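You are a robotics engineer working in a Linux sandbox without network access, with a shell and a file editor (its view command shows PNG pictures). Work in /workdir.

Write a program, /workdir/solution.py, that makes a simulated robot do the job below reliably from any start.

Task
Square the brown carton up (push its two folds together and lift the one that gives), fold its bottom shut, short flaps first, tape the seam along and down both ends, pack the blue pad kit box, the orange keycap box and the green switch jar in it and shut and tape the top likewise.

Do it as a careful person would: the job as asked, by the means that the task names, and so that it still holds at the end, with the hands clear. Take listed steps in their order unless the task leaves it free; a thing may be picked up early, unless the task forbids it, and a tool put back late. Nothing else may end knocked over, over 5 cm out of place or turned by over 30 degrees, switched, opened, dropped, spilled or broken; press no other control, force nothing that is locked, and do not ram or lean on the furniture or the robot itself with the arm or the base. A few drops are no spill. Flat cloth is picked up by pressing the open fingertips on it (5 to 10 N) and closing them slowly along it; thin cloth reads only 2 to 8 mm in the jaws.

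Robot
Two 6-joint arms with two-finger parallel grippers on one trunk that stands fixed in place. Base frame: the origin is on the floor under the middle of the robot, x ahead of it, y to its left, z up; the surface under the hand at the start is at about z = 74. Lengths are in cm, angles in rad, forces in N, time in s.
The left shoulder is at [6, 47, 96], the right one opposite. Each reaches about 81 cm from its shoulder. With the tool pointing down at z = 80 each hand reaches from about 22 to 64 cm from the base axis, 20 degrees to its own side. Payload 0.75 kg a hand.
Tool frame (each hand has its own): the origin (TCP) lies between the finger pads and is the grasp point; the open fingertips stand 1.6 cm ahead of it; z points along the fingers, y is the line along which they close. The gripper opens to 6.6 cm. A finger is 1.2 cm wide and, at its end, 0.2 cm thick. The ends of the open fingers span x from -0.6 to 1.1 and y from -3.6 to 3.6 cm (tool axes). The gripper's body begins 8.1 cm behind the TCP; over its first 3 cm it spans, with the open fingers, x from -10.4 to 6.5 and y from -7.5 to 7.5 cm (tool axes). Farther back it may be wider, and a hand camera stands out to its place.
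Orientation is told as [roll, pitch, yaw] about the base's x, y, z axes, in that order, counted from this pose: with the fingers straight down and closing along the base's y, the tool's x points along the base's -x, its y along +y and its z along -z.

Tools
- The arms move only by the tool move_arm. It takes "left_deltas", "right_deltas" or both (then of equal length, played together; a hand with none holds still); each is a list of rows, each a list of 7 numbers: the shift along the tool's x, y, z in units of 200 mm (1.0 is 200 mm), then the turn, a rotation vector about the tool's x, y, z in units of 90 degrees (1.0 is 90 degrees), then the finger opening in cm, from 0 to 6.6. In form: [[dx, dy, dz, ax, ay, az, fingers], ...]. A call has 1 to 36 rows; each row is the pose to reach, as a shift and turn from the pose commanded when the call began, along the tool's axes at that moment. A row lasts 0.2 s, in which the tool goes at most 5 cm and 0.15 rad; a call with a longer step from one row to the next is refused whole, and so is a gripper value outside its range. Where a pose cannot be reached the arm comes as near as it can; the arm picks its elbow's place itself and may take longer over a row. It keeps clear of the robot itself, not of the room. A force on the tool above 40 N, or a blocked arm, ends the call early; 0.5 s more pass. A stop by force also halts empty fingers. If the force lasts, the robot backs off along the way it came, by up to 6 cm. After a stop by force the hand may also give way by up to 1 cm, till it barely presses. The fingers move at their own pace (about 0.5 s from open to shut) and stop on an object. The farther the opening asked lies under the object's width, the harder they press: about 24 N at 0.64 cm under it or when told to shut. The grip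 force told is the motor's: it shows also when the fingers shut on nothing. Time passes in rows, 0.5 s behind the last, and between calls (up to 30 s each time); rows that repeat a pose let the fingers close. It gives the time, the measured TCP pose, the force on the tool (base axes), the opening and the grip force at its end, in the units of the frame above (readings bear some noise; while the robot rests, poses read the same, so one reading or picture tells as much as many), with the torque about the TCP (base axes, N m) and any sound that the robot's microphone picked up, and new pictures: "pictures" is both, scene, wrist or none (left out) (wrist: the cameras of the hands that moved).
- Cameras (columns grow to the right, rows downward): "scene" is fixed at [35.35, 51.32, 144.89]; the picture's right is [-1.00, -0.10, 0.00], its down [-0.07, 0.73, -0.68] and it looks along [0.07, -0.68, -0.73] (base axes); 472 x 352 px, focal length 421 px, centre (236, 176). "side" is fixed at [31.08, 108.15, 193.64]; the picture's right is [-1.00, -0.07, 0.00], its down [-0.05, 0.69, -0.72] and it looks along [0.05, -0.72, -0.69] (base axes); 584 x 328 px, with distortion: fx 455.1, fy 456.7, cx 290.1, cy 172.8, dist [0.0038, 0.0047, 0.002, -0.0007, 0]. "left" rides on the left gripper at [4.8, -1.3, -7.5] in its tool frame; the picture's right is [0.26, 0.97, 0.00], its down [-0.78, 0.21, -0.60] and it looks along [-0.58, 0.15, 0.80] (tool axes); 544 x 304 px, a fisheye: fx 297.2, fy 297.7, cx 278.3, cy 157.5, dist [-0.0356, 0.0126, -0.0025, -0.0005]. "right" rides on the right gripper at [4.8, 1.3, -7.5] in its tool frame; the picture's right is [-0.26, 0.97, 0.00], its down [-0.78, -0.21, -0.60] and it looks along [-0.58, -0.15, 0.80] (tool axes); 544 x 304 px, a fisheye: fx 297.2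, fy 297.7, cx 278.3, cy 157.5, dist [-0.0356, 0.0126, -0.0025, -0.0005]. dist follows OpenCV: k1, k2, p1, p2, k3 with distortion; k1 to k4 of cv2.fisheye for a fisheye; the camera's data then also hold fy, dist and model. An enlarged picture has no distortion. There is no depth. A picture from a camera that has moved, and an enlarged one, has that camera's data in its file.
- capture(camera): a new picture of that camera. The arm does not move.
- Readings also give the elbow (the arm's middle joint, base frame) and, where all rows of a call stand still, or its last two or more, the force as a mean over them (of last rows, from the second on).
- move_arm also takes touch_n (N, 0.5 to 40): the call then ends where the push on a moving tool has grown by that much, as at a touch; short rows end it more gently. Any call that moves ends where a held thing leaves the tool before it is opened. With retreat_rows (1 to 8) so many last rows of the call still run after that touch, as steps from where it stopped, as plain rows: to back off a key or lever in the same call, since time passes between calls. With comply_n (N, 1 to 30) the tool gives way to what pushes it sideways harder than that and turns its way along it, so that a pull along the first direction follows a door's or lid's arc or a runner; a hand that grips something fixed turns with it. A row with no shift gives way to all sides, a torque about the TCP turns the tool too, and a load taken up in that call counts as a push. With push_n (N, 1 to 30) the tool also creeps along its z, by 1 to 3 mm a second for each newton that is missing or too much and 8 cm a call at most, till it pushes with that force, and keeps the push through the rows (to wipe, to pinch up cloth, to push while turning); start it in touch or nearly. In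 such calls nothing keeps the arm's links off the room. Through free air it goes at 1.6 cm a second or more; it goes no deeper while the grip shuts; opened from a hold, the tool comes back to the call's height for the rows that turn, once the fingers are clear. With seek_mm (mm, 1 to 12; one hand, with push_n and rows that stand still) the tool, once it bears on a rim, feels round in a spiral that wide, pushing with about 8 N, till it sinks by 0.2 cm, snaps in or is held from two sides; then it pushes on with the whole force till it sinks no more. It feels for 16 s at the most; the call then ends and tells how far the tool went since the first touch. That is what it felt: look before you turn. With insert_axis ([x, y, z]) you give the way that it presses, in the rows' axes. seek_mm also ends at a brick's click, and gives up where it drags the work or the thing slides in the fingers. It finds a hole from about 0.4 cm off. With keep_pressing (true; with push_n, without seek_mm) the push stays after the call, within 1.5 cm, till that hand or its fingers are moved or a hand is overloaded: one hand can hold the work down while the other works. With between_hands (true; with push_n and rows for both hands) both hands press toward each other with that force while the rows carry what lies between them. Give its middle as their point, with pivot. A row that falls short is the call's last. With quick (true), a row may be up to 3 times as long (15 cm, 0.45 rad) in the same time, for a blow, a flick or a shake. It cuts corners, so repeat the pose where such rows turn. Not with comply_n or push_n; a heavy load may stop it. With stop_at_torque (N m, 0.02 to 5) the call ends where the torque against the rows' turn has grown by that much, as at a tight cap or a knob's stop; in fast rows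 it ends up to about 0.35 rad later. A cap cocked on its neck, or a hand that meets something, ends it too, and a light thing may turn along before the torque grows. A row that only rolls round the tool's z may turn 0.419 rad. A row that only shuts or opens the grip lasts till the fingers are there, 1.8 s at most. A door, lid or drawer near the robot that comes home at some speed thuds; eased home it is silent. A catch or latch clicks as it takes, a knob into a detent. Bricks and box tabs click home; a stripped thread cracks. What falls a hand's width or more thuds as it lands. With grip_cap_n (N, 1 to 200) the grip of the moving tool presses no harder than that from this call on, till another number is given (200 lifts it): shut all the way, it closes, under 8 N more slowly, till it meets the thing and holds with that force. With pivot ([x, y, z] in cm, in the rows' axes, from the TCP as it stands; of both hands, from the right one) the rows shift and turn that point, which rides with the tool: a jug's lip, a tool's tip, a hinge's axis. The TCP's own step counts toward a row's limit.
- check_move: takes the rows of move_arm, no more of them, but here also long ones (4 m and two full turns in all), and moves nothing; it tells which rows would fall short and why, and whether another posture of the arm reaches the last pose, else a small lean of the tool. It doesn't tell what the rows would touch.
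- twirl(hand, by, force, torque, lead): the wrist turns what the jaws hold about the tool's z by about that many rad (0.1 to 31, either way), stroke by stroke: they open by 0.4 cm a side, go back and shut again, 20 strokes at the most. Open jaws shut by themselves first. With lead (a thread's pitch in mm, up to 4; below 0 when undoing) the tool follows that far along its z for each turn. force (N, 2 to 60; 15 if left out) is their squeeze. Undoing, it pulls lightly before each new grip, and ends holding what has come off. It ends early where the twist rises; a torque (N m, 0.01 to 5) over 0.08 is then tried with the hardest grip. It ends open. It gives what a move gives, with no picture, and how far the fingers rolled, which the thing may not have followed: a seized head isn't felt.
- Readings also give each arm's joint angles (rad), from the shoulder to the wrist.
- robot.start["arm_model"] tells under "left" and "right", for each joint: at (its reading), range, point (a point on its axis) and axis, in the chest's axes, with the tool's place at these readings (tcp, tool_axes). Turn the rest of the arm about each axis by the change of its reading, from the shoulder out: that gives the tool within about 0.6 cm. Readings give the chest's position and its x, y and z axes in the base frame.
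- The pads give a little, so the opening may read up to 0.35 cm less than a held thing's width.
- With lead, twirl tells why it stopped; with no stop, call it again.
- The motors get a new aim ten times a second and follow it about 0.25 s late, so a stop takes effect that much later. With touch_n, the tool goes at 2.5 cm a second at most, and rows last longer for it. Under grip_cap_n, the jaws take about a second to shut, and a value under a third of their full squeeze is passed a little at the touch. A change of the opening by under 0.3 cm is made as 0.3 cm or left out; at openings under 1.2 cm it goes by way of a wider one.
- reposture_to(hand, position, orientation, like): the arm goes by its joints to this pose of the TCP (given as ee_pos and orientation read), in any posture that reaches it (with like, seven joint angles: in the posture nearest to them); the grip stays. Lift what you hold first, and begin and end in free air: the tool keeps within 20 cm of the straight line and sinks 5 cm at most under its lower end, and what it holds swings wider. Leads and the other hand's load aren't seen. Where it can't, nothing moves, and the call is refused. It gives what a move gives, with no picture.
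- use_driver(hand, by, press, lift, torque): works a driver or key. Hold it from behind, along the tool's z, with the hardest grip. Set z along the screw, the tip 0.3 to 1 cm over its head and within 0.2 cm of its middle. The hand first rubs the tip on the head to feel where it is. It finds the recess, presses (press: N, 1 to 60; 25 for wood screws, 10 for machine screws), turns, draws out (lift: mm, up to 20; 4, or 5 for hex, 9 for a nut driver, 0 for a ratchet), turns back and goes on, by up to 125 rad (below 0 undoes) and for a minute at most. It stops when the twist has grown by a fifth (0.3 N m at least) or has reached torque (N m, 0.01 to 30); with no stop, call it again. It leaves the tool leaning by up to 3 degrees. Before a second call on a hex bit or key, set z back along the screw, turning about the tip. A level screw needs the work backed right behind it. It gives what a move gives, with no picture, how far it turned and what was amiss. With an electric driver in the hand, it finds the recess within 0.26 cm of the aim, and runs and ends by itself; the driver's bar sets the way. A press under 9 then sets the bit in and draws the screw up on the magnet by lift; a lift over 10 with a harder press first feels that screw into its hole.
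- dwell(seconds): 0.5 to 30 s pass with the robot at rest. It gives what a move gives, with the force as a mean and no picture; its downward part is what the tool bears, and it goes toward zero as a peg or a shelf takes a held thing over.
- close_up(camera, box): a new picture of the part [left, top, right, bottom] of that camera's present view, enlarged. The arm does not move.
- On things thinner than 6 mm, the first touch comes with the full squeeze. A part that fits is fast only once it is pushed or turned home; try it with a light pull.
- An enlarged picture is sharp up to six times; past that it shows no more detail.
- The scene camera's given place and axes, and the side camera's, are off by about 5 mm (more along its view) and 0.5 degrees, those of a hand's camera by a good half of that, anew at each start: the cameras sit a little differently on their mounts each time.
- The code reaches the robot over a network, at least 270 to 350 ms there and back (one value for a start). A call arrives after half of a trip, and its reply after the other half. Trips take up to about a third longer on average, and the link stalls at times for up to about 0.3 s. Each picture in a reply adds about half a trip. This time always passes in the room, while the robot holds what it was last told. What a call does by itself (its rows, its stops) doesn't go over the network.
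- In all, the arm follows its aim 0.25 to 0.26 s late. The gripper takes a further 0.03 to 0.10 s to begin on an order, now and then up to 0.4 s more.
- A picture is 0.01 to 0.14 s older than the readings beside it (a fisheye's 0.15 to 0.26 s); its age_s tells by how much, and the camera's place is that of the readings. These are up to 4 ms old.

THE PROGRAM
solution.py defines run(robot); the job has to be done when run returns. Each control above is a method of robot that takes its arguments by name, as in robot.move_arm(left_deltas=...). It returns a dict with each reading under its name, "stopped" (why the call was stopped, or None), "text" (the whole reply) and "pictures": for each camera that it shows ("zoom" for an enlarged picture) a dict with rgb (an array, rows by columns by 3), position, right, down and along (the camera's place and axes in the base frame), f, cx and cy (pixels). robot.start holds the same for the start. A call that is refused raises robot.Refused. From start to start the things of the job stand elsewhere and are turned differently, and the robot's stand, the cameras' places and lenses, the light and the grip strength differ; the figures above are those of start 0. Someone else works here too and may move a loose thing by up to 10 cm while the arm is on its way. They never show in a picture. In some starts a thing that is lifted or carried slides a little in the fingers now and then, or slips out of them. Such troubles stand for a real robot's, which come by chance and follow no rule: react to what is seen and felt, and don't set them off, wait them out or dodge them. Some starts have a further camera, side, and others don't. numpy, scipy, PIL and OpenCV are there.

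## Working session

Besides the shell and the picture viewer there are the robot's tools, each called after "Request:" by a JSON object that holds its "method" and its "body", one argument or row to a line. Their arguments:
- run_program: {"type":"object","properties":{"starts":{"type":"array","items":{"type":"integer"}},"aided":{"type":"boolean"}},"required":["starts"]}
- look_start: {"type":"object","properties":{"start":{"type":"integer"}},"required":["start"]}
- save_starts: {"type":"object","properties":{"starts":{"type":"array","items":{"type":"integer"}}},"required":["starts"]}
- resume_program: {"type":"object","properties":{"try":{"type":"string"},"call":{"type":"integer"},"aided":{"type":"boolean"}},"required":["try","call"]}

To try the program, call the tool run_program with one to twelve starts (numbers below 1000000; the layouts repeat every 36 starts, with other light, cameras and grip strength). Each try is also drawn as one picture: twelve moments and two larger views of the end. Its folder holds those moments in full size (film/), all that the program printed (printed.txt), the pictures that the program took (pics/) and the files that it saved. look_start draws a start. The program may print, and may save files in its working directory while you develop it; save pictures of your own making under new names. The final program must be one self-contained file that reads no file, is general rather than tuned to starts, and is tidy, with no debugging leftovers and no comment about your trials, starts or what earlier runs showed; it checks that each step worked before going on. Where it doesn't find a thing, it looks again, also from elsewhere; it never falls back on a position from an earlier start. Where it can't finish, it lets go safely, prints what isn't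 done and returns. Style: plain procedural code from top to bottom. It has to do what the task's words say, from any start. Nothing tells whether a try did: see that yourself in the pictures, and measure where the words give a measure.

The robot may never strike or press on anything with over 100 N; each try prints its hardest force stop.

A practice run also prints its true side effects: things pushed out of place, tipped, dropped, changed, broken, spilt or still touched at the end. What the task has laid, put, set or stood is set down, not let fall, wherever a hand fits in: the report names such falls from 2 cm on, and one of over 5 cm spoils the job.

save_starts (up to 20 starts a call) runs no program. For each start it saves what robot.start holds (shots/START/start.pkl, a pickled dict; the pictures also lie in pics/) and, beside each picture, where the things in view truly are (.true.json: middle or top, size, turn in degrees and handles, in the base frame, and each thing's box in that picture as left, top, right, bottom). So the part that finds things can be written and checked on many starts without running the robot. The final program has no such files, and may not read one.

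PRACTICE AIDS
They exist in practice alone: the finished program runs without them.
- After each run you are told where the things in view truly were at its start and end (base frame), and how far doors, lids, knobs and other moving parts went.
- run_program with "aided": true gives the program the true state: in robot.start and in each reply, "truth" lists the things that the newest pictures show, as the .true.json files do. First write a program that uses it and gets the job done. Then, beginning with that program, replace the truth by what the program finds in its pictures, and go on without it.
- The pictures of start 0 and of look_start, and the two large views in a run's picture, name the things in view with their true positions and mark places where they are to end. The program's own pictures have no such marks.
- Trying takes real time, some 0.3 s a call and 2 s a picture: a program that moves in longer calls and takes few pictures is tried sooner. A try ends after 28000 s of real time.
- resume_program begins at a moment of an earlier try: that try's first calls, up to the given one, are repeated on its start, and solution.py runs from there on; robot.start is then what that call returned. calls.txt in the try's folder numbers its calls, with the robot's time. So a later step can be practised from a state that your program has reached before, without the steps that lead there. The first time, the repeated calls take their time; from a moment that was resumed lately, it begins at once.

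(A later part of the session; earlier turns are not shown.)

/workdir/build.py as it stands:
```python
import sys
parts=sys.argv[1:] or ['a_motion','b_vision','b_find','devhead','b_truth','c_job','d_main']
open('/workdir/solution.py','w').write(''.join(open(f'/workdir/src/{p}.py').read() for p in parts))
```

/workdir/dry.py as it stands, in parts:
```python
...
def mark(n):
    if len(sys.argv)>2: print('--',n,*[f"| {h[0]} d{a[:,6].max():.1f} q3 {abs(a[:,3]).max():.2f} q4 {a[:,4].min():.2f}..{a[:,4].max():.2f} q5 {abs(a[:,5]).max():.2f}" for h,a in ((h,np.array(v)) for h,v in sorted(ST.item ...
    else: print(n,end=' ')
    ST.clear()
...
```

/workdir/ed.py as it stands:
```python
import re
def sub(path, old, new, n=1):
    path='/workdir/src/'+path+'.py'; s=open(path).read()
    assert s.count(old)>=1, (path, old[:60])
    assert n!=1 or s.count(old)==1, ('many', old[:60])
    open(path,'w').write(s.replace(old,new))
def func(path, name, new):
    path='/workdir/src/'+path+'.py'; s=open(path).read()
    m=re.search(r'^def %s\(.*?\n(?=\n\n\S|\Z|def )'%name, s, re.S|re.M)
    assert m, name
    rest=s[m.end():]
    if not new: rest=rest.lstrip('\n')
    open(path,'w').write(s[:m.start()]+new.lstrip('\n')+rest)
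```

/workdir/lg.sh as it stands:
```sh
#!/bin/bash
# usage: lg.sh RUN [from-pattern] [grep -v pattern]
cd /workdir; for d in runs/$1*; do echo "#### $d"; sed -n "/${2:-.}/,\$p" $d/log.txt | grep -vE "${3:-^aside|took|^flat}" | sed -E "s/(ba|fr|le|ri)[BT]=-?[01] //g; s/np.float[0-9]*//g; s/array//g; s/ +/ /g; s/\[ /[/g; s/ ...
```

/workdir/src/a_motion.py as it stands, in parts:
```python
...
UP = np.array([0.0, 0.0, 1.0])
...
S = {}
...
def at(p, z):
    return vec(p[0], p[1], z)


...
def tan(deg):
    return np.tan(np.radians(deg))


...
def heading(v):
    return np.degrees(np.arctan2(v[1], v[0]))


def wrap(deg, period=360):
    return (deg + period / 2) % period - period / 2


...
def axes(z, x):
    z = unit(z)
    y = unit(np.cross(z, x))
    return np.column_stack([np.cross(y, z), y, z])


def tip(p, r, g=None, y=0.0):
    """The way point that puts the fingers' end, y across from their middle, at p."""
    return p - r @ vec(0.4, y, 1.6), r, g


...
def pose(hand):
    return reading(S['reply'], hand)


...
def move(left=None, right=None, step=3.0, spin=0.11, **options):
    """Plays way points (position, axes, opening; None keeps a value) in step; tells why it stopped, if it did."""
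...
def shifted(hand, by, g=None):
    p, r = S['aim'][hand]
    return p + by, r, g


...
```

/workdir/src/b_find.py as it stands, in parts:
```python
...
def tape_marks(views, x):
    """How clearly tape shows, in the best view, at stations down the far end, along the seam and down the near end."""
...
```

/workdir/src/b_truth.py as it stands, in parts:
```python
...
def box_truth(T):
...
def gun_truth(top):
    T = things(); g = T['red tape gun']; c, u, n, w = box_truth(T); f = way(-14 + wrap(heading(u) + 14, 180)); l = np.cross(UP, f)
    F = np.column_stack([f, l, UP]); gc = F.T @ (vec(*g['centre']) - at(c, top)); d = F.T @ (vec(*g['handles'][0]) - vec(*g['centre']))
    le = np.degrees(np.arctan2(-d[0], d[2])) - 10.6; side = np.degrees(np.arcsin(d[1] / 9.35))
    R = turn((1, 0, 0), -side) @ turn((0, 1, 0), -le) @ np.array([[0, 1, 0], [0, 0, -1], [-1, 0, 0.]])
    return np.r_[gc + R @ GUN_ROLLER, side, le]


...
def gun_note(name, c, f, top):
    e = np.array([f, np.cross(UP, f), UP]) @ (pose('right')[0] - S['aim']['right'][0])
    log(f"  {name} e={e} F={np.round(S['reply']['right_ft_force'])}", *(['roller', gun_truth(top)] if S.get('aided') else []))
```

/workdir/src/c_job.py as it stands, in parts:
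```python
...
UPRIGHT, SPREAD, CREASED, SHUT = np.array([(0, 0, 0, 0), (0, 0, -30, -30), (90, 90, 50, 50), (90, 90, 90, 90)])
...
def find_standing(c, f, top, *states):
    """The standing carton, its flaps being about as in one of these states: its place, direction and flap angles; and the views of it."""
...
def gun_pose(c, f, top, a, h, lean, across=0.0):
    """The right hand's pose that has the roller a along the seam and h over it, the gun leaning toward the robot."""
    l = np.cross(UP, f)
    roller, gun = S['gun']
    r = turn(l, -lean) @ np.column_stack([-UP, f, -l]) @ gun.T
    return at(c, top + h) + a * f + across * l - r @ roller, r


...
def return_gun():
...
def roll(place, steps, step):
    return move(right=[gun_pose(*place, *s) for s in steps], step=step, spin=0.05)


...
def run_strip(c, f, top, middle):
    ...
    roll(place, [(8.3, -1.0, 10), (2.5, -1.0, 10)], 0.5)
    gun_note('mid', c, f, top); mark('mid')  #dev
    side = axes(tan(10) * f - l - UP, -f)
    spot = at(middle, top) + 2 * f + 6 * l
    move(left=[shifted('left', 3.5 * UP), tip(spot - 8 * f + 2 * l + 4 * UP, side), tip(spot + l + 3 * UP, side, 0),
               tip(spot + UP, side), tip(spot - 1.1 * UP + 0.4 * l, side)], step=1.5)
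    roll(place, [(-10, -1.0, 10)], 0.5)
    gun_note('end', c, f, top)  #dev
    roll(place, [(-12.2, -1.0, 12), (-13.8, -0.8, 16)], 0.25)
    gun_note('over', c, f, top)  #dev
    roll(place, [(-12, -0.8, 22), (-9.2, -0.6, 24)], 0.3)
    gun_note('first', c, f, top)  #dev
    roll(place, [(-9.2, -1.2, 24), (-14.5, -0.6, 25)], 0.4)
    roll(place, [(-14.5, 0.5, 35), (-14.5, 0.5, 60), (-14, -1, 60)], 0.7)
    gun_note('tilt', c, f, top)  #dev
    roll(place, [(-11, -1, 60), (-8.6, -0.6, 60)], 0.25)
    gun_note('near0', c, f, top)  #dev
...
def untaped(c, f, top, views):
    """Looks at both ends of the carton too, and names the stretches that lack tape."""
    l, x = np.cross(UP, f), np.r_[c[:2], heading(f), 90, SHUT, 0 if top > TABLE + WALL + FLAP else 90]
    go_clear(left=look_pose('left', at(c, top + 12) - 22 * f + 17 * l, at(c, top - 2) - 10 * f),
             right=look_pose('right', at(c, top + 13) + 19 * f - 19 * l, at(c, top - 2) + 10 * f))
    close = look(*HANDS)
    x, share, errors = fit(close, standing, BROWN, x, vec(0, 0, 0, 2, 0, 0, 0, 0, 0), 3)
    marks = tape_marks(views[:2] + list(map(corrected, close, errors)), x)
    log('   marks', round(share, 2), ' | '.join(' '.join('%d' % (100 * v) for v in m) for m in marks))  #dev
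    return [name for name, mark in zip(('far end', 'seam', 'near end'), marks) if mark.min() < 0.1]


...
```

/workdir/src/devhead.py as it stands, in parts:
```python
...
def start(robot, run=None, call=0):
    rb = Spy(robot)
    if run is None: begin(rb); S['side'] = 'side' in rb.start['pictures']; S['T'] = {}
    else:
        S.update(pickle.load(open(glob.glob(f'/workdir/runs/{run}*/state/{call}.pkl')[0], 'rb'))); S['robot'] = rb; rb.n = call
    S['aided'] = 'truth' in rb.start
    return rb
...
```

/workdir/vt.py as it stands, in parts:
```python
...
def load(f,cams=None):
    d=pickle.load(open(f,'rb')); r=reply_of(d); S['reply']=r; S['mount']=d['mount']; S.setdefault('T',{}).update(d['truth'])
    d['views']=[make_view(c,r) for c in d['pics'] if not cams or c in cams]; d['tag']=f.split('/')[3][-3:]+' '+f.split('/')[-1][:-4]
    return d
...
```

```bash
cd /workdir && python3 - <<'E'
from ed import *
sub('c_job',"""    marks = tape_marks(views[:2] + list(map(corrected, close, errors)), x)
""","""    close = list(map(corrected, close, errors))
    marks = tape_marks(close, x)
    marks[1] = np.convolve(tape_marks(views[:2] + close, x)[1], (0.5, 0.5), 'valid')
""")
sub('c_job',"if mark.min() < 0.1]","if mark.min() < 0.07]")
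sub('b_truth',"""*(['roller', gun_truth(top)] if S.get('aided') else []))
""","""*(['roller', gun_truth(top), 'box', box_off(c, f)] if S.get('aided') else []))


def box_off(c, f):
    p, u, n, w = box_truth(S['T']); return np.r_[(p - c) @ f, (p - c) @ np.cross(UP, f), wrap(heading(u) - heading(f), 180)]
""")
E
cat > src/t_x.py <<'E'


def run(robot):
    n = int(os.getcwd().split('start')[-1])
    robot = start(robot, f'066_start{n}', 549)
    a = pickle.load(open(f'/workdir/runs/066_start{n}/data/34_sight_front.pkl', 'rb'))['args']
    c, f, top = a['c'], a['f'], a['top']; middle = c
    l, place = np.cross(UP, f), (c, f, top)
    side = axes(tan(10) * f - l - UP, -f)
    spot = at(middle, top) + 2 * f + 6 * l
    move(left=[shifted('left', 3.5 * UP), tip(spot - 8 * f + 2 * l + 4 * UP, side), tip(spot + l + 3 * UP, side, 0),
               tip(spot + UP, side), tip(spot - 1.1 * UP + 0.4 * l, side)], step=1.5)
    roll(place, [(-10, -1.0, 10)], 0.5)
    gun_note('end', c, f, top)
    roll(place, [(-11.5, -0.5, 12), (-14.5, 2, 16)], 0.25)
    gun_note('over', c, f, top)
    roll(place, [(-14.5, 2, 35), (-14.5, 1, 60), (-13, -3, 60, 1)], 0.7)
    gun_note('tilt', c, f, top)
    roll(place, [(-8.6, -3, 60, 1)], 0.25)
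    gun_note('low', c, f, top)
    for h in (-1, 1, 3, 5):
        roll(place, [(-8.6, h, 60, 1)], 0.25)
        gun_note(f'up {h}', c, f, top)
    roll(place, [(-9, 9, 45), (-6, 6, 10)], 1)
    move(left=[shifted('left', -4 * side[:, 2]), shifted('left', 5 * l + 8 * UP)], step=1)
    p, r = gun_pose(*place, (pose('right')[0] - c) @ f + 5, 7, 10)
    move(right=[(p, r), (p - 6 * l, r), (at(p - 26 * l + 6 * f, 108), r)])
    return_gun()
    c, f, flaps, views = find_standing(c, f, top, SHUT)
    untaped(c, f, top, views)
E
python3 build.py a_motion b_vision b_find devhead b_truth c_job t_x
```

```text
(no output)
```

Request:
{"method": "resume_program", "body": {
  "try": "066_start111",
  "call": 549,
  "aided": true
}}

```text
start 111: the program ran to its end; ended at 798 s after 52 calls; force stops 0; side effects: none; picture: runs/067_start111/film.png
truly, at the start (base frame, cm): brown carton middle [36.3, -21.1, 74.2], turned -78.0 degrees; blue pad kit box middle [26.2, 10.4, 75.9], turned -55.0 degrees; brown carton inside top [32.0, -22.1, 81.8], turned -78.0 degrees; orange keycap box middle [39.9, 3.9, 75.3], turned 55.0 degrees; green switch jar middle [50.4, 4.8, 76.2], turned -115.0 degrees; brown carton back wall middle [39.5, -35.8, 75.1], turned to 178.0 degrees (shut 90.0, open 0.0); brown carton back bottom flap middle [30.8, -37.7, 75.1], turned to 0.0 degrees (shut 90.0, open 0.0); brown carton front bottom flap middle [27.6, -23.0, 74.2], turned to 0.0 degrees (shut 90.0, open 0.0); brown carton left wall middle [35.6, -17.7, 74.8], turned to 2.0 degrees (shut 90.0, open 0.0); brown carton left top flap middle [43.9, -15.9, 74.8], turned to 0.0 degrees (shut 90.0, open 0.0); brown carton back top flap middle [48.2, -33.9, 75.1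], turned to 0.0 degrees (shut 90.0, open 0.0); brown carton left bottom flap middle [27.3, -19.5, 74.8], turned to 0.0 degrees (shut 90.0, open 0.0); brown carton front top flap middle [45.0, -19.3, 74.2], turned to 0.0 degrees (shut 90.0, open 0.0); red tape gun middle [39.8, -55.5, 76.9], turned -18.0 degrees; green plug middle [38.4, 33.5, 74.5], turned -90.0 degrees; leaflet middle [67.5, -21.1, 87.3], turned -96.0 degrees
truly, at the end (base frame, cm): brown carton middle [38.6, 2.6, 86.6], turned 165.0 degrees; blue pad kit box middle [33.3, 25.3, 75.9], turned 0.0 degrees; brown carton inside top [36.6, -4.9, 91.1], turned 165.0 degrees; orange keycap box middle [51.2, 19.2, 75.3], turned 136.0 degrees; green switch jar middle [50.4, 7.6, 76.3], turned -118.0 degrees; brown carton right bottom flap middle [29.3, -3.1, 91.2], turned to 91.7 degrees (shut 90.0, open 0.0); brown carton right wall middle [25.6, -2.0, 86.6], turned to 88.2 degrees (shut 90.0, open 0.0); brown carton left bottom flap middle [43.6, -6.6, 91.3], turned to 90.0 degrees (shut 90.0, open 0.0); brown carton left wall middle [47.2, -7.6, 86.6], turned to 88.2 degrees (shut 90.0, open 0.0); brown carton front bottom flap middle [37.6, -1.1, 91.7], turned to 90.3 degrees (shut 90.0, open 0.0); brown carton back bottom flap middle [35.2, -8.5, 91.7], turned to 90.3 degrees (shut 90.0, open 0.0); brown carton back wall middle [34.3, -12.2, 86.6], turned to 91.8 degrees (shut 90.0, open 0.0); brown carton right top flap middle [25.6, -2.0, 78.2], turned to -0.0 degrees (shut 90.0, open 0.0); leaflet middle [67.5, -21.1, 87.3], turned -96.0 degrees; brown carton left top flap middle [47.2, -7.6, 78.2], turned to 1.2 degrees (shut 90.0, open 0.0); brown carton front top flap middle [38.5, 2.5,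 77.8], turned to 1.4 degrees (shut 90.0, open 0.0)
truly, parts that move: brown carton back wall turns from 90 (shut) to 0 (open) degrees: 178 at the start, 48.5 to 178 on the way, 91.8 at the end; brown carton back bottom flap turns from 90 (shut) to 0 (open) degrees: 0 at the start, -3.9 to 90.4 on the way, 90.3 at the end; brown carton front bottom flap turns from 90 (shut) to 0 (open) degrees: 0 at the start, -3.4 to 90.3 on the way, 90.3 at the end; brown carton left wall turns from 90 (shut) to 0 (open) degrees: 2 at the start, 2 to 131.5 on the way, 88.2 at the end; brown carton left top flap turns from 90 (shut) to 0 (open) degrees: 0 at the start, 0 to 1.3 on the way, 1.2 at the end; brown carton back top flap turns from 90 (shut) to 0 (open) degrees: 0 at the start, -4.9 to 3.6 on the way, 1.1 at the end; brown carton left bottom flap turns from 90 (shut) to 0 (open) degrees: 0 at the start, 0 to 142.4 on the way, 90 at the end; brown carton front top flap turns from 90 (shut) to 0 (open) degrees: 0 at the start, -1.4 to 2.8 on the way, 1.4 at the end
```

```bash
cd /workdir && ./lg.sh 067
```

```text
#### runs/067_start111
 TEXT 550 heard: rip
 TEXT 551 heard: rip, rip, rip, rip
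 end e=[0.8 0 2.9] F=[4 4 14] roller [-9.9 0.8 1.1 -4.2 8.8] box [-0.4 0.4 -0.8]
 over e=[0.2 0 0.1] F=[-1 -10 -10] roller [-16.2 -1 1 0 12 ] box [-0.4 0.4 -0.8]
 tilt e=[-0.2 0.2 -0.1] F=[-1 1 -0] roller [-14.1 -1 -6.3 2 54.4] box [-0.4 0.4 -0.8]
 low e=[-1.4 0 -0.8] F=[-7 13 -4] roller [-12.5 -0.6 -8.4 1.8 49 ] box [0 0.5 1 ]
 up -1 e=[-1.2 0.1 -0.9] F=[-3 2 -11] roller [-12.8 -0.1 -6.5 1.8 48.4] box [0.2 0.6 1.7]
 up 1 e=[-1.2 0.2 -0.9] F=[-3 0 -10] roller [-12.8 0.1 -4.5 1.8 48.4] box [0.2 0.6 1.7]
 up 3 e=[-1.2 0.1 -0.8] F=[-3 0 -10] roller [-12.7 0.1 -2.3 1.8 48.9] box [0.2 0.6 1.7]
 up 5 e=[-1 0.1 -0.8] F=[-3 1 -9] roller [-12.5 0.4 -0.2 1.6 49.1] box [0.3 0.6 2.2]
 TEXT 577 heard: snap
 truth? told_gun KeyError('d')
 #1 standing [36.3 -5.3 -13.9 88.4 90 90 91 88.5] share 0.83
 err [-0.1 -0.6 0.6 -3.4 -1.7 0 0.7 -1.8] w [0 0 -1]
 marks 0.85 24 25 25 24 | 87 82 80 80 79 78 77 76 76 75 74 72 70 67 63 58 69 82 81 81 81 80 79 78 | 0 0 0 0
```

```bash
cd /workdir && python3 - <<'E'
s=open('src/t_x.py').read()
s=s.replace("[(-14.5, 2, 35), (-14.5, 1, 60), (-13, -3, 60, 1)]","[(-14.5, 2, 35), (-14.5, 2, 70), (-13, -1.5, 70, 1)]").replace("(-8.6, -3, 60, 1)","(-8.6, -1.5, 70, 1)").replace("(-1, 1, 3, 5)","(1, 3, 5, 7)").replace("(-8.6, h, 60, 1)","(-8.6, h, 70, 1)").replace("(-9, 9, 45)","(-9, 10, 50)")
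open('src/t_x.py','w').write(s)
E
python3 build.py a_motion b_vision b_find devhead b_truth c_job t_x
```

```text
(no output)
```

Request:
{"method": "resume_program", "body": {
  "try": "066_start111",
  "call": 549,
  "aided": true
}}

```text
start 111: the program ran to its end; ended at 799 s after 52 calls; force stops 0; side effects: none; picture: runs/068_start111/film.png
truly, at the start (base frame, cm): brown carton middle [36.3, -21.1, 74.2], turned -78.0 degrees; blue pad kit box middle [26.2, 10.4, 75.9], turned -55.0 degrees; brown carton inside top [32.0, -22.1, 81.8], turned -78.0 degrees; orange keycap box middle [39.9, 3.9, 75.3], turned 55.0 degrees; green switch jar middle [50.4, 4.8, 76.2], turned -115.0 degrees; brown carton back wall middle [39.5, -35.8, 75.1], turned to 178.0 degrees (shut 90.0, open 0.0); brown carton back bottom flap middle [30.8, -37.7, 75.1], turned to 0.0 degrees (shut 90.0, open 0.0); brown carton front bottom flap middle [27.6, -23.0, 74.2], turned to 0.0 degrees (shut 90.0, open 0.0); brown carton left wall middle [35.6, -17.7, 74.8], turned to 2.0 degrees (shut 90.0, open 0.0); brown carton left top flap middle [43.9, -15.9, 74.8], turned to 0.0 degrees (shut 90.0, open 0.0); brown carton back top flap middle [48.2, -33.9, 75.1], turned to 0.0 degrees (shut 90.0, open 0.0); brown carton left bottom flap middle [27.3, -19.5, 74.8], turned to 0.0 degrees (shut 90.0, open 0.0); brown carton front top flap middle [45.0, -19.3, 74.2], turned to 0.0 degrees (shut 90.0, open 0.0); red tape gun middle [39.8, -55.5, 76.9], turned -18.0 degrees; green plug middle [38.4, 33.5, 74.5], turned -90.0 degrees; leaflet middle [67.5, -21.1, 87.3], turned -96.0 degrees
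truly, at the end (base frame, cm): brown carton middle [38.4, 3.0, 86.6], turned 169.0 degrees; blue pad kit box middle [33.3, 25.3, 75.9], turned 0.0 degrees; brown carton inside top [36.9, -4.5, 91.1], turned 169.0 degrees; orange keycap box middle [51.2, 19.2, 75.3], turned 136.0 degrees; green switch jar middle [50.4, 7.6, 76.3], turned -118.0 degrees; brown carton right bottom flap middle [29.4, -3.1, 91.2], turned to 91.7 degrees (shut 90.0, open 0.0); brown carton right wall middle [25.7, -2.2, 86.6], turned to 88.2 degrees (shut 90.0, open 0.0); brown carton left bottom flap middle [43.9, -5.8, 91.3], turned to 90.0 degrees (shut 90.0, open 0.0); brown carton front bottom flap middle [37.6, -0.7, 91.7], turned to 90.3 degrees (shut 90.0, open 0.0); brown carton left wall middle [47.6, -6.7, 86.6], turned to 88.2 degrees (shut 90.0, open 0.0); brown carton back bottom flap middle [35.7, -8.2, 91.7], turned to 90.3 degrees (shut 90.0, open 0.0); brown carton back wall middle [34.9, -11.9, 86.6], turned to 91.8 degrees (shut 90.0, open 0.0); brown carton right top flap middle [25.7, -2.2, 78.2], turned to -0.0 degrees (shut 90.0, open 0.0); leaflet middle [67.5, -21.1, 87.3], turned -96.0 degrees; brown carton left top flap middle [47.5, -6.7, 78.2], turned to 1.2 degrees (shut 90.0, open 0.0); brown carton front top flap middle [38.4, 3.0, 77.8], turned to 1.2 degrees (shut 90.0, open 0.0)
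truly, parts that move: brown carton back wall turns from 90 (shut) to 0 (open) degrees: 178 at the start, 91.8 to 178 on the way, 91.8 at the end; brown carton back bottom flap turns from 90 (shut) to 0 (open) degrees: 0 at the start, 0 to 90.4 on the way, 90.3 at the end; brown carton front bottom flap turns from 90 (shut) to 0 (open) degrees: 0 at the start, 0 to 90.3 on the way, 90.3 at the end; brown carton left wall turns from 90 (shut) to 0 (open) degrees: 2 at the start, 2 to 88.2 on the way, 88.2 at the end; brown carton left top flap turns from 90 (shut) to 0 (open) degrees: 0 at the start, 0 to 1.2 on the way, 1.2 at the end; brown carton back top flap turns from 90 (shut) to 0 (open) degrees: 0 at the start, 0 to 1.1 on the way, 1.1 at the end; brown carton left bottom flap turns from 90 (shut) to 0 (open) degrees: 0 at the start, 0 to 90.7 on the way, 90 at the end; brown carton front top flap turns from 90 (shut) to 0 (open) degrees: 0 at the start, -0.3 to 1.2 on the way, 1.2 at the end
```

```bash
cd /workdir && ./lg.sh 068
```

```text
#### runs/068_start111
 TEXT 550 heard: rip
 TEXT 551 heard: rip, rip, rip, rip
 end e=[0.8 0 2.9] F=[4 2 12] roller [-9.7 0.8 1.1 -4.3 9.4] box [-0.4 0.4 -0.8]
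 over e=[0.1 0 0.2] F=[0 -11 -11] roller [-16 -0.9 1 -0.2 12.6] box [-0.4 0.4 -0.8]
 tilt e=[-0.2 0.1 -0.2] F=[-2 1 -1] roller [-13.4 -1.1 -5 2.2 64.7] box [-0.4 0.4 -0.8]
 low e=[-1.6 -0.1 -0.9] F=[-9 12 -6] roller [-12.6 -0.3 -7.5 4.1 58.5] box [0.5 0.7 2.3]
 TEXT 563 heard: snap, rip
 up 1 e=[-1.5 0 -1 ] F=[-3 1 -11] roller [-12.5 0.4 -5 3.3 58.6] box [0.5 0.7 2.7]
 TEXT 566 heard: rip
 up 3 e=[-1.5 0.1 -1.1] F=[-4 0 -11] roller [-12.6 0.4 -3.1 4.1 58.4] box [0.5 0.7 2.8]
 up 5 e=[-1.4 0.1 -1 ] F=[-3 2 -10] roller [-12.5 0.4 -0.9 4.1 59 ] box [0.5 0.7 2.8]
 TEXT 572 heard: rip
 up 7 e=[-0.2 0.2 -0.9] F=[0 1 -9] roller [-11.1 0.2 1.5 5.3 59.6] box [0.5 0.7 2.8]
 TEXT 577 heard: snap
 truth? told_gun KeyError('d')
 #1 standing [36.8 -5 -10.6 88.7 90 90 91.2 89.5] share 0.84
 err [0.1 -0.5 0.9 -3.1 -1.7 0 0.9 -0.8] w [0 0 -1]
 marks 0.83 25 25 25 25 | 84 80 79 79 78 77 77 76 76 75 73 71 69 66 63 73 83 83 82 81 80 80 79 78 | 53 47 39 38
```

```bash
cd /workdir && python3 - <<'E'
s=open('src/c_job.py').read()
a=s.index("    roll(place, [(-12.2, -1.0, 12), (-13.8, -0.8, 16)], 0.25)")
b=s.index("    move(left=[shifted('left', -4 * side[:, 2])")
s=s[:a]+"""    roll(place, [(-11.5, -0.5, 12), (-14.5, 2, 16)], 0.25)
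    roll(place, [(-14.5, 2, 35), (-14.5, 2, 70)], 0.7)
    for across in (0.7, -0.5):
        roll(place, [(-13.5, 4, 70, across), (-13, -2, 70, across)], 1)
        roll(place, [(-8.8, -2, 70, across)], 0.3)
        gun_note('near', c, f, top)  #dev
        roll(place, [(-8.8, 6.5, 70, across), (-10, 7.5, 70, across)], 0.3)
        gun_note('up', c, f, top)  #dev
    roll(place, [(-9, 9, 50), (-6, 6, 10)], 1)
"""+s[b:]
open('src/c_job.py','w').write(s)
E
cat t17.py; for s in 115 116; do ./lg.sh 066_start$s 'gun up' '^took|^flat|^ *\[|LIMIT' | head -40 | cut -c1-130; done
```

```text
from vt import *
T=[]
for run,n in (('066_start115',27),('066_start116',28),('066_start116',49),('066_start111',None)):
    d=reload(nth(run,n) if n else files('/workdir/runs/'+run,'sight_side')[0]); A=d['args']; v=d['views'][0]
    carton=standing(np.r_[A['c'][:2],heading(A['f']),90,A['flaps'],0])
    x,sh,E=fit([v],lambda x:carton,BROWN,np.zeros(1),np.zeros(1),3); w=corrected(v,E[0]); print(d['tag'],sh,E,v['error'])
    p,R,le,side=true_gun(d,A['f']); w['clear']=w['seen']
    T.append((cv2.resize(draw(w,carton+held_gun(p+R@GUN_ROLLER,R),BROWN+['any']*4+['red']*2,crop=False),None,fx=.42,fy=.42,interpolation=cv2.INTER_AREA),d['tag']))
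montage(T,2,1)
#### runs/066_start115
 gun up r p=[38.5 -58.8 97 ] err=[0 -0.1 -0.6] F=[3 -2 -7] o=2.18 g=26.3
 #27 side [17.6 -1.5 3.3 4.4 20.9] share 0.42 err [1.9 -2.9 2.6 9.4 1.4]
 #28 side [14.6 1.1 2.7 -0.3 19.6] share 0.45 err [1.3 -1.9 3.7 8.6 2.4]
 #29 side [15 0.3 2 -0.3 18.6] share 0.67 err [1.5 -1.5 4.2 8.2 3.3]
 hold l p=[25.9 -4.1 93.3] err=[0 -0.5 1.1] F=[-1 -2 12] o=3.88 g=0.1
hold: t=640 c=[33.4 -5.2 86.6] az=166 w=[0 0 -1] baB=87 frB=90 leB=90 leW=88 riB=90 
== hold call 471 t=640
 #30 front [14.7 0.9 0.7 -6.3 17.2] share 0.58 err [1.4 -0.6 3.5 1.5 3.1]
 #31 front [15.3 0.2 0.6 -3.2 18.5] share 0.61 err [1.9 -0.5 3.2 -0.3 4.1]
 hover e=[0 0 0.2] F=[-10 -10 -10] roller [13.5 0.3 -2.6 0.2 14.5]
== hover call 487 t=652
 wall e=[3.7 -1.1 0 ] F=[18 4 -1] roller [13.9 -0.8 -11.6 1.8 16.8]
 on e=[2.1 -0.4 -0.2] F=[16 9 -0] roller [12.5 -3.9 -5.4 4.2 14.8]
 #32 front [11.8 -0.3 -0.6 -0.6 13.4] share 0.56 err [-0.8 3.5 4.9 -4.6 -1.5]
 mid e=[3.6 -0.6 0 ] F=[20 7 -2] roller [12.8 -2.9 -5.1 3.6 18.2]
== mid call 507 t=703
 end e=[5.8 -0.4 0.7] F=[20 4 -1] roller [12.3 -7.5 -1 12.3 41.5]
 over e=[0.9 0.4 2.3] F=[2 -1 8] roller [4.7 -2.3 1.1 8.7 47.2]
 first e=[-1 0.3 3 ] F=[-5 3 13] roller [4.8 -2.3 1 8.1 46.4]
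 tilt e=[-0.3 0.3 1.2] F=[-2 2 7] roller [-3.1 -3.1 1.6 24.3 70.9]
 near0 e=[-0.7 0.1 -0.5] F=[-5 10 -6] roller [-11.9 -16.3 -4 51.1 32.5]
 near e=[-0.4 0.2 0.5] F=[-2 -1 3] roller [-7.5 -17.1 -3.7 61 50.1]
== taped call 530 t=763
 TEXT 535 stopped in row 2 (right hand): the held thing left the tool; the commanded pose is now the measured one
 STOPPED 535 stopped in row 2 (right hand): the held thing left the tool; the commanded pose is now the measured one
 #32 gun (([38.4, -56.4]), -10) err [-14.3 -1.3] 90
 #33 standing [29.4 2.5 -2 86 88.1 90.9 49.2 52.8] share 0.72
 err [0 -0.4 0.3 -6.2 -0.6 0.6 -3.9 -0.1] w [0 0 -1]
closed: t=804 c=[29.4 2.8 86.6] az=178 w=[0 0 -1] baB=53 frB=53 leB=90 leW=88 riB=89 
missing ['seam']
== closed call 554 t=804
 #36 gun (([55.2, -55.5]), -99) err [2.5 -0.4] 1
 #37 gun None [52.7, -55.1, 76.7]
 #40 gun (([55.2, -55.5]), -99) err [2.5 -0.4] 1
 #41 gun None [52.7, -55.1, 76.7]
 #44 gun (([55.2, -55.5]), -99) err [2.5 -0.4] 1
 #45 gun None [52.7, -55.1, 76.7]
 #48 gun (([55.3, -55.6]), -99) err [2.6 -0.5] 1
 #49 gun None [52.7, -55.1, 76.7]
#### runs/066_start116
 gun up r p=[38.8 -49.3 96.8] err=[-0.2 -0.1 -0.8] F=[1 -2 -10] o=2.18 g=32.1
 #28 side [14.8 0.3 1.6 -0.7 19.7] share 0.14 err [-0.9 1.9 -0.9 -2.9 1.8]
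 #29 side [14.8 1.9 0.8 -4.8 17.7] share 0.31 err [-1.2 3.5 -1.3 -7.1 1.8]
 #30 side [15.5 -1.4 0.8 4.6 19.3] share 0.29 err [-0.6 1.7 -2.5 -1.5 3.4]
 TEXT 456 right hand out of reach, approached as far as the arm can: row 2 (row 2: the arm is stretched; short by 1.2 cm and 0.017
 #30 gun (([38.7, -47.4]), 0) err [0.7 -0.2] -4
 #31 standing [34.8 -4.9 -18.1 87.9 92.7 88 45.6 47.7] share 0.79
 err [-0.1 -0.4 0.5 -4.7 0.7 -0.6 0 -2.6] w [0 0 -1]
closed: t=624 c=[34.8 -4.6 86.6] az=161 w=[0 0 -1] baB=50 frB=46 leB=89 leW=87 riB=92 
missing ['seam']
== closed call 478 t=624
 #32 gun (([38.1, -47 ]), 4) err [0.1 0.2] 0
 #33 gun (([38., -47]), 3) err [0 0.2] -1
 #34 gun (([39.6, -47.3]), 3) err [1.6 -0.1] -1
 gun up r p=[37.7 -49.1 96.8] err=[-0.2 -0.1 -0.8] F=[2 -1 -8] o=2.18 g=32.4
 #35 side [14.2 2.3 1.6 -6 17.8] share 0.15 err [-1.9 4.2 -0.8 -8.6 -1.3]
 #36 side [15.9 -1.3 0.8 4.3 20.7] share 0.24 err [-0.9 2.4 -1.6 -3.6 1.8]
 #37 side [15.6 -0.9 1.1 3.2 20.6] share 0.31 err [-0.4 1.2 -2.5 0.6 3.8]
 TEXT 539 right hand out of reach, approached as far as the arm can: row 2 (row 2: the arm is stretched; short by 0.7 cm and 0.017
 #37 gun (([38.7, -47.4]), 0) err [0.6 -0.3] -4
 #38 standing [34.8 -5 -18.2 87.9 93.3 87.6 45.7 47.8] share 0.78
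 err [-0.1 -0.4 0.5 -4.7 1.3 -1 0.1 -2.5] w [0 0 -1]
closed: t=750 c=[34.8 -4.6 86.6] az=161 w=[0 0 -1] baB=50 frB=46 leB=89 leW=87 riB=92 
missing ['seam']
== closed call 560 t=750
 #39 gun (([38.2, -46.8]), 4) err [0.1 0.3] 0
 #40 gun (([38.2, -46.8]), 3) err [0.1 0.3] -1
 #41 gun (([39.7, -47.1]), 3) err [1.6 0 ] -1
 gun up r p=[37.7 -48.8 96.7] err=[-0.4 0.1 -0.9] F=[0 -1 -10] o=2.18 g=32.3
 #42 side [14.5 0.3 1.6 -0.8 18.9] share 0.10 err [-1.5 2.3 -0.6 -3.4 0.1]
 #43 side [14.9 1.7 0.6 -5 17.9] share 0.30 err [-1.6 4 -1.5 -8.6 0.2]
 #44 side [15 -0.2 0.5 -0.1 16.1] share 0.28 err [-1.6 3.5 -2.8 -8.4 -1.6]
 TEXT 620 right hand out of reach, approached as far as the arm can: row 2 (row 2: the arm is stretched; short by 2.6 cm and 0.035
 #44 gun (([38.7, -47.4]), 0) err [0.2 -0.1] -4
 #45 standing [34.8 -4.9 -18.1 87.9 93 87.1 45.5 47.6] share 0.78
 err [0 -0.4 0.5 -4.7 1 -1.5 -0.1 -2.7] w [0 0 -1]
closed: t=874 c=[34.8 -4.6 86.6] az=161 w=[0 0 -1] baB=50 frB=46 leB=89 leW=87 riB=92 
missing ['seam']
== closed call 641 t=874
```

```bash
cd /workdir && export OMP_NUM_THREADS=1 OPENBLAS_NUM_THREADS=1; python3 t17.py; ls runs/06[456]*/data/*side* | wc -l; ls runs/06[45]*/data/ | sed -E 's/^[0-9]+_//' | sort | uniq -c | sort -rn | head -30
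```

```text
115 27_sight_side 0.21686746726665704 [[-0.6 -2.1 -1.9 -0.9 -0.  -0. ]] [-3.1 -2.6 -3.4  0.  -0.   0. ]
116 28_sight_side 0.32051281640368184 [[ 2.7  2.8 -2.4  0.   0.1  0.1]] [ 1.9  3.3 -1.5  0.   0.   0. ]
116 49_sight_side 0.31578946952908593 [[ 2.7  3.1 -2.5  0.1  0.   0. ]] [ 2.1  3.5 -1.6  0.   0.   0. ]
111 31_sight_side 0.6376811501785341 [[ 1.3 -0.3 -2.3 -0.3  0.5  0.5]] [-1.1  2.2 -2.6  0.  -0.   0. ]
39
     77 tube.pkl
     31 spread_top.pkl
     30 held_hover.pkl
     25 look_blue.pkl
     25 item_blue_None.pkl
     25 item_blue_8.pkl
     25 item_blue_3.4.pkl
     18 look_orange.pkl
     18 item_orange_None.pkl
     18 item_orange_8.pkl
     18 item_orange_3.4.pkl
     15 open_bottom.pkl
     15 held_wall.pkl
     15 held_side.pkl
     15 held_on.pkl
     15 held_mid.pkl
     15 gun_up.pkl
     15 gun_high.pkl
     15 gun_4.pkl
     15 gun_10.pkl
     15 far_wall.pkl
     14 look_green.pkl
     14 item_green_None.pkl
     14 item_green_8.pkl
     14 item_green_3.4.pkl
     13 shorts_bottom.pkl
     13 open_top.pkl
     12 survey2.pkl
     12 survey1.pkl
     12 longs_bottom.pkl
```

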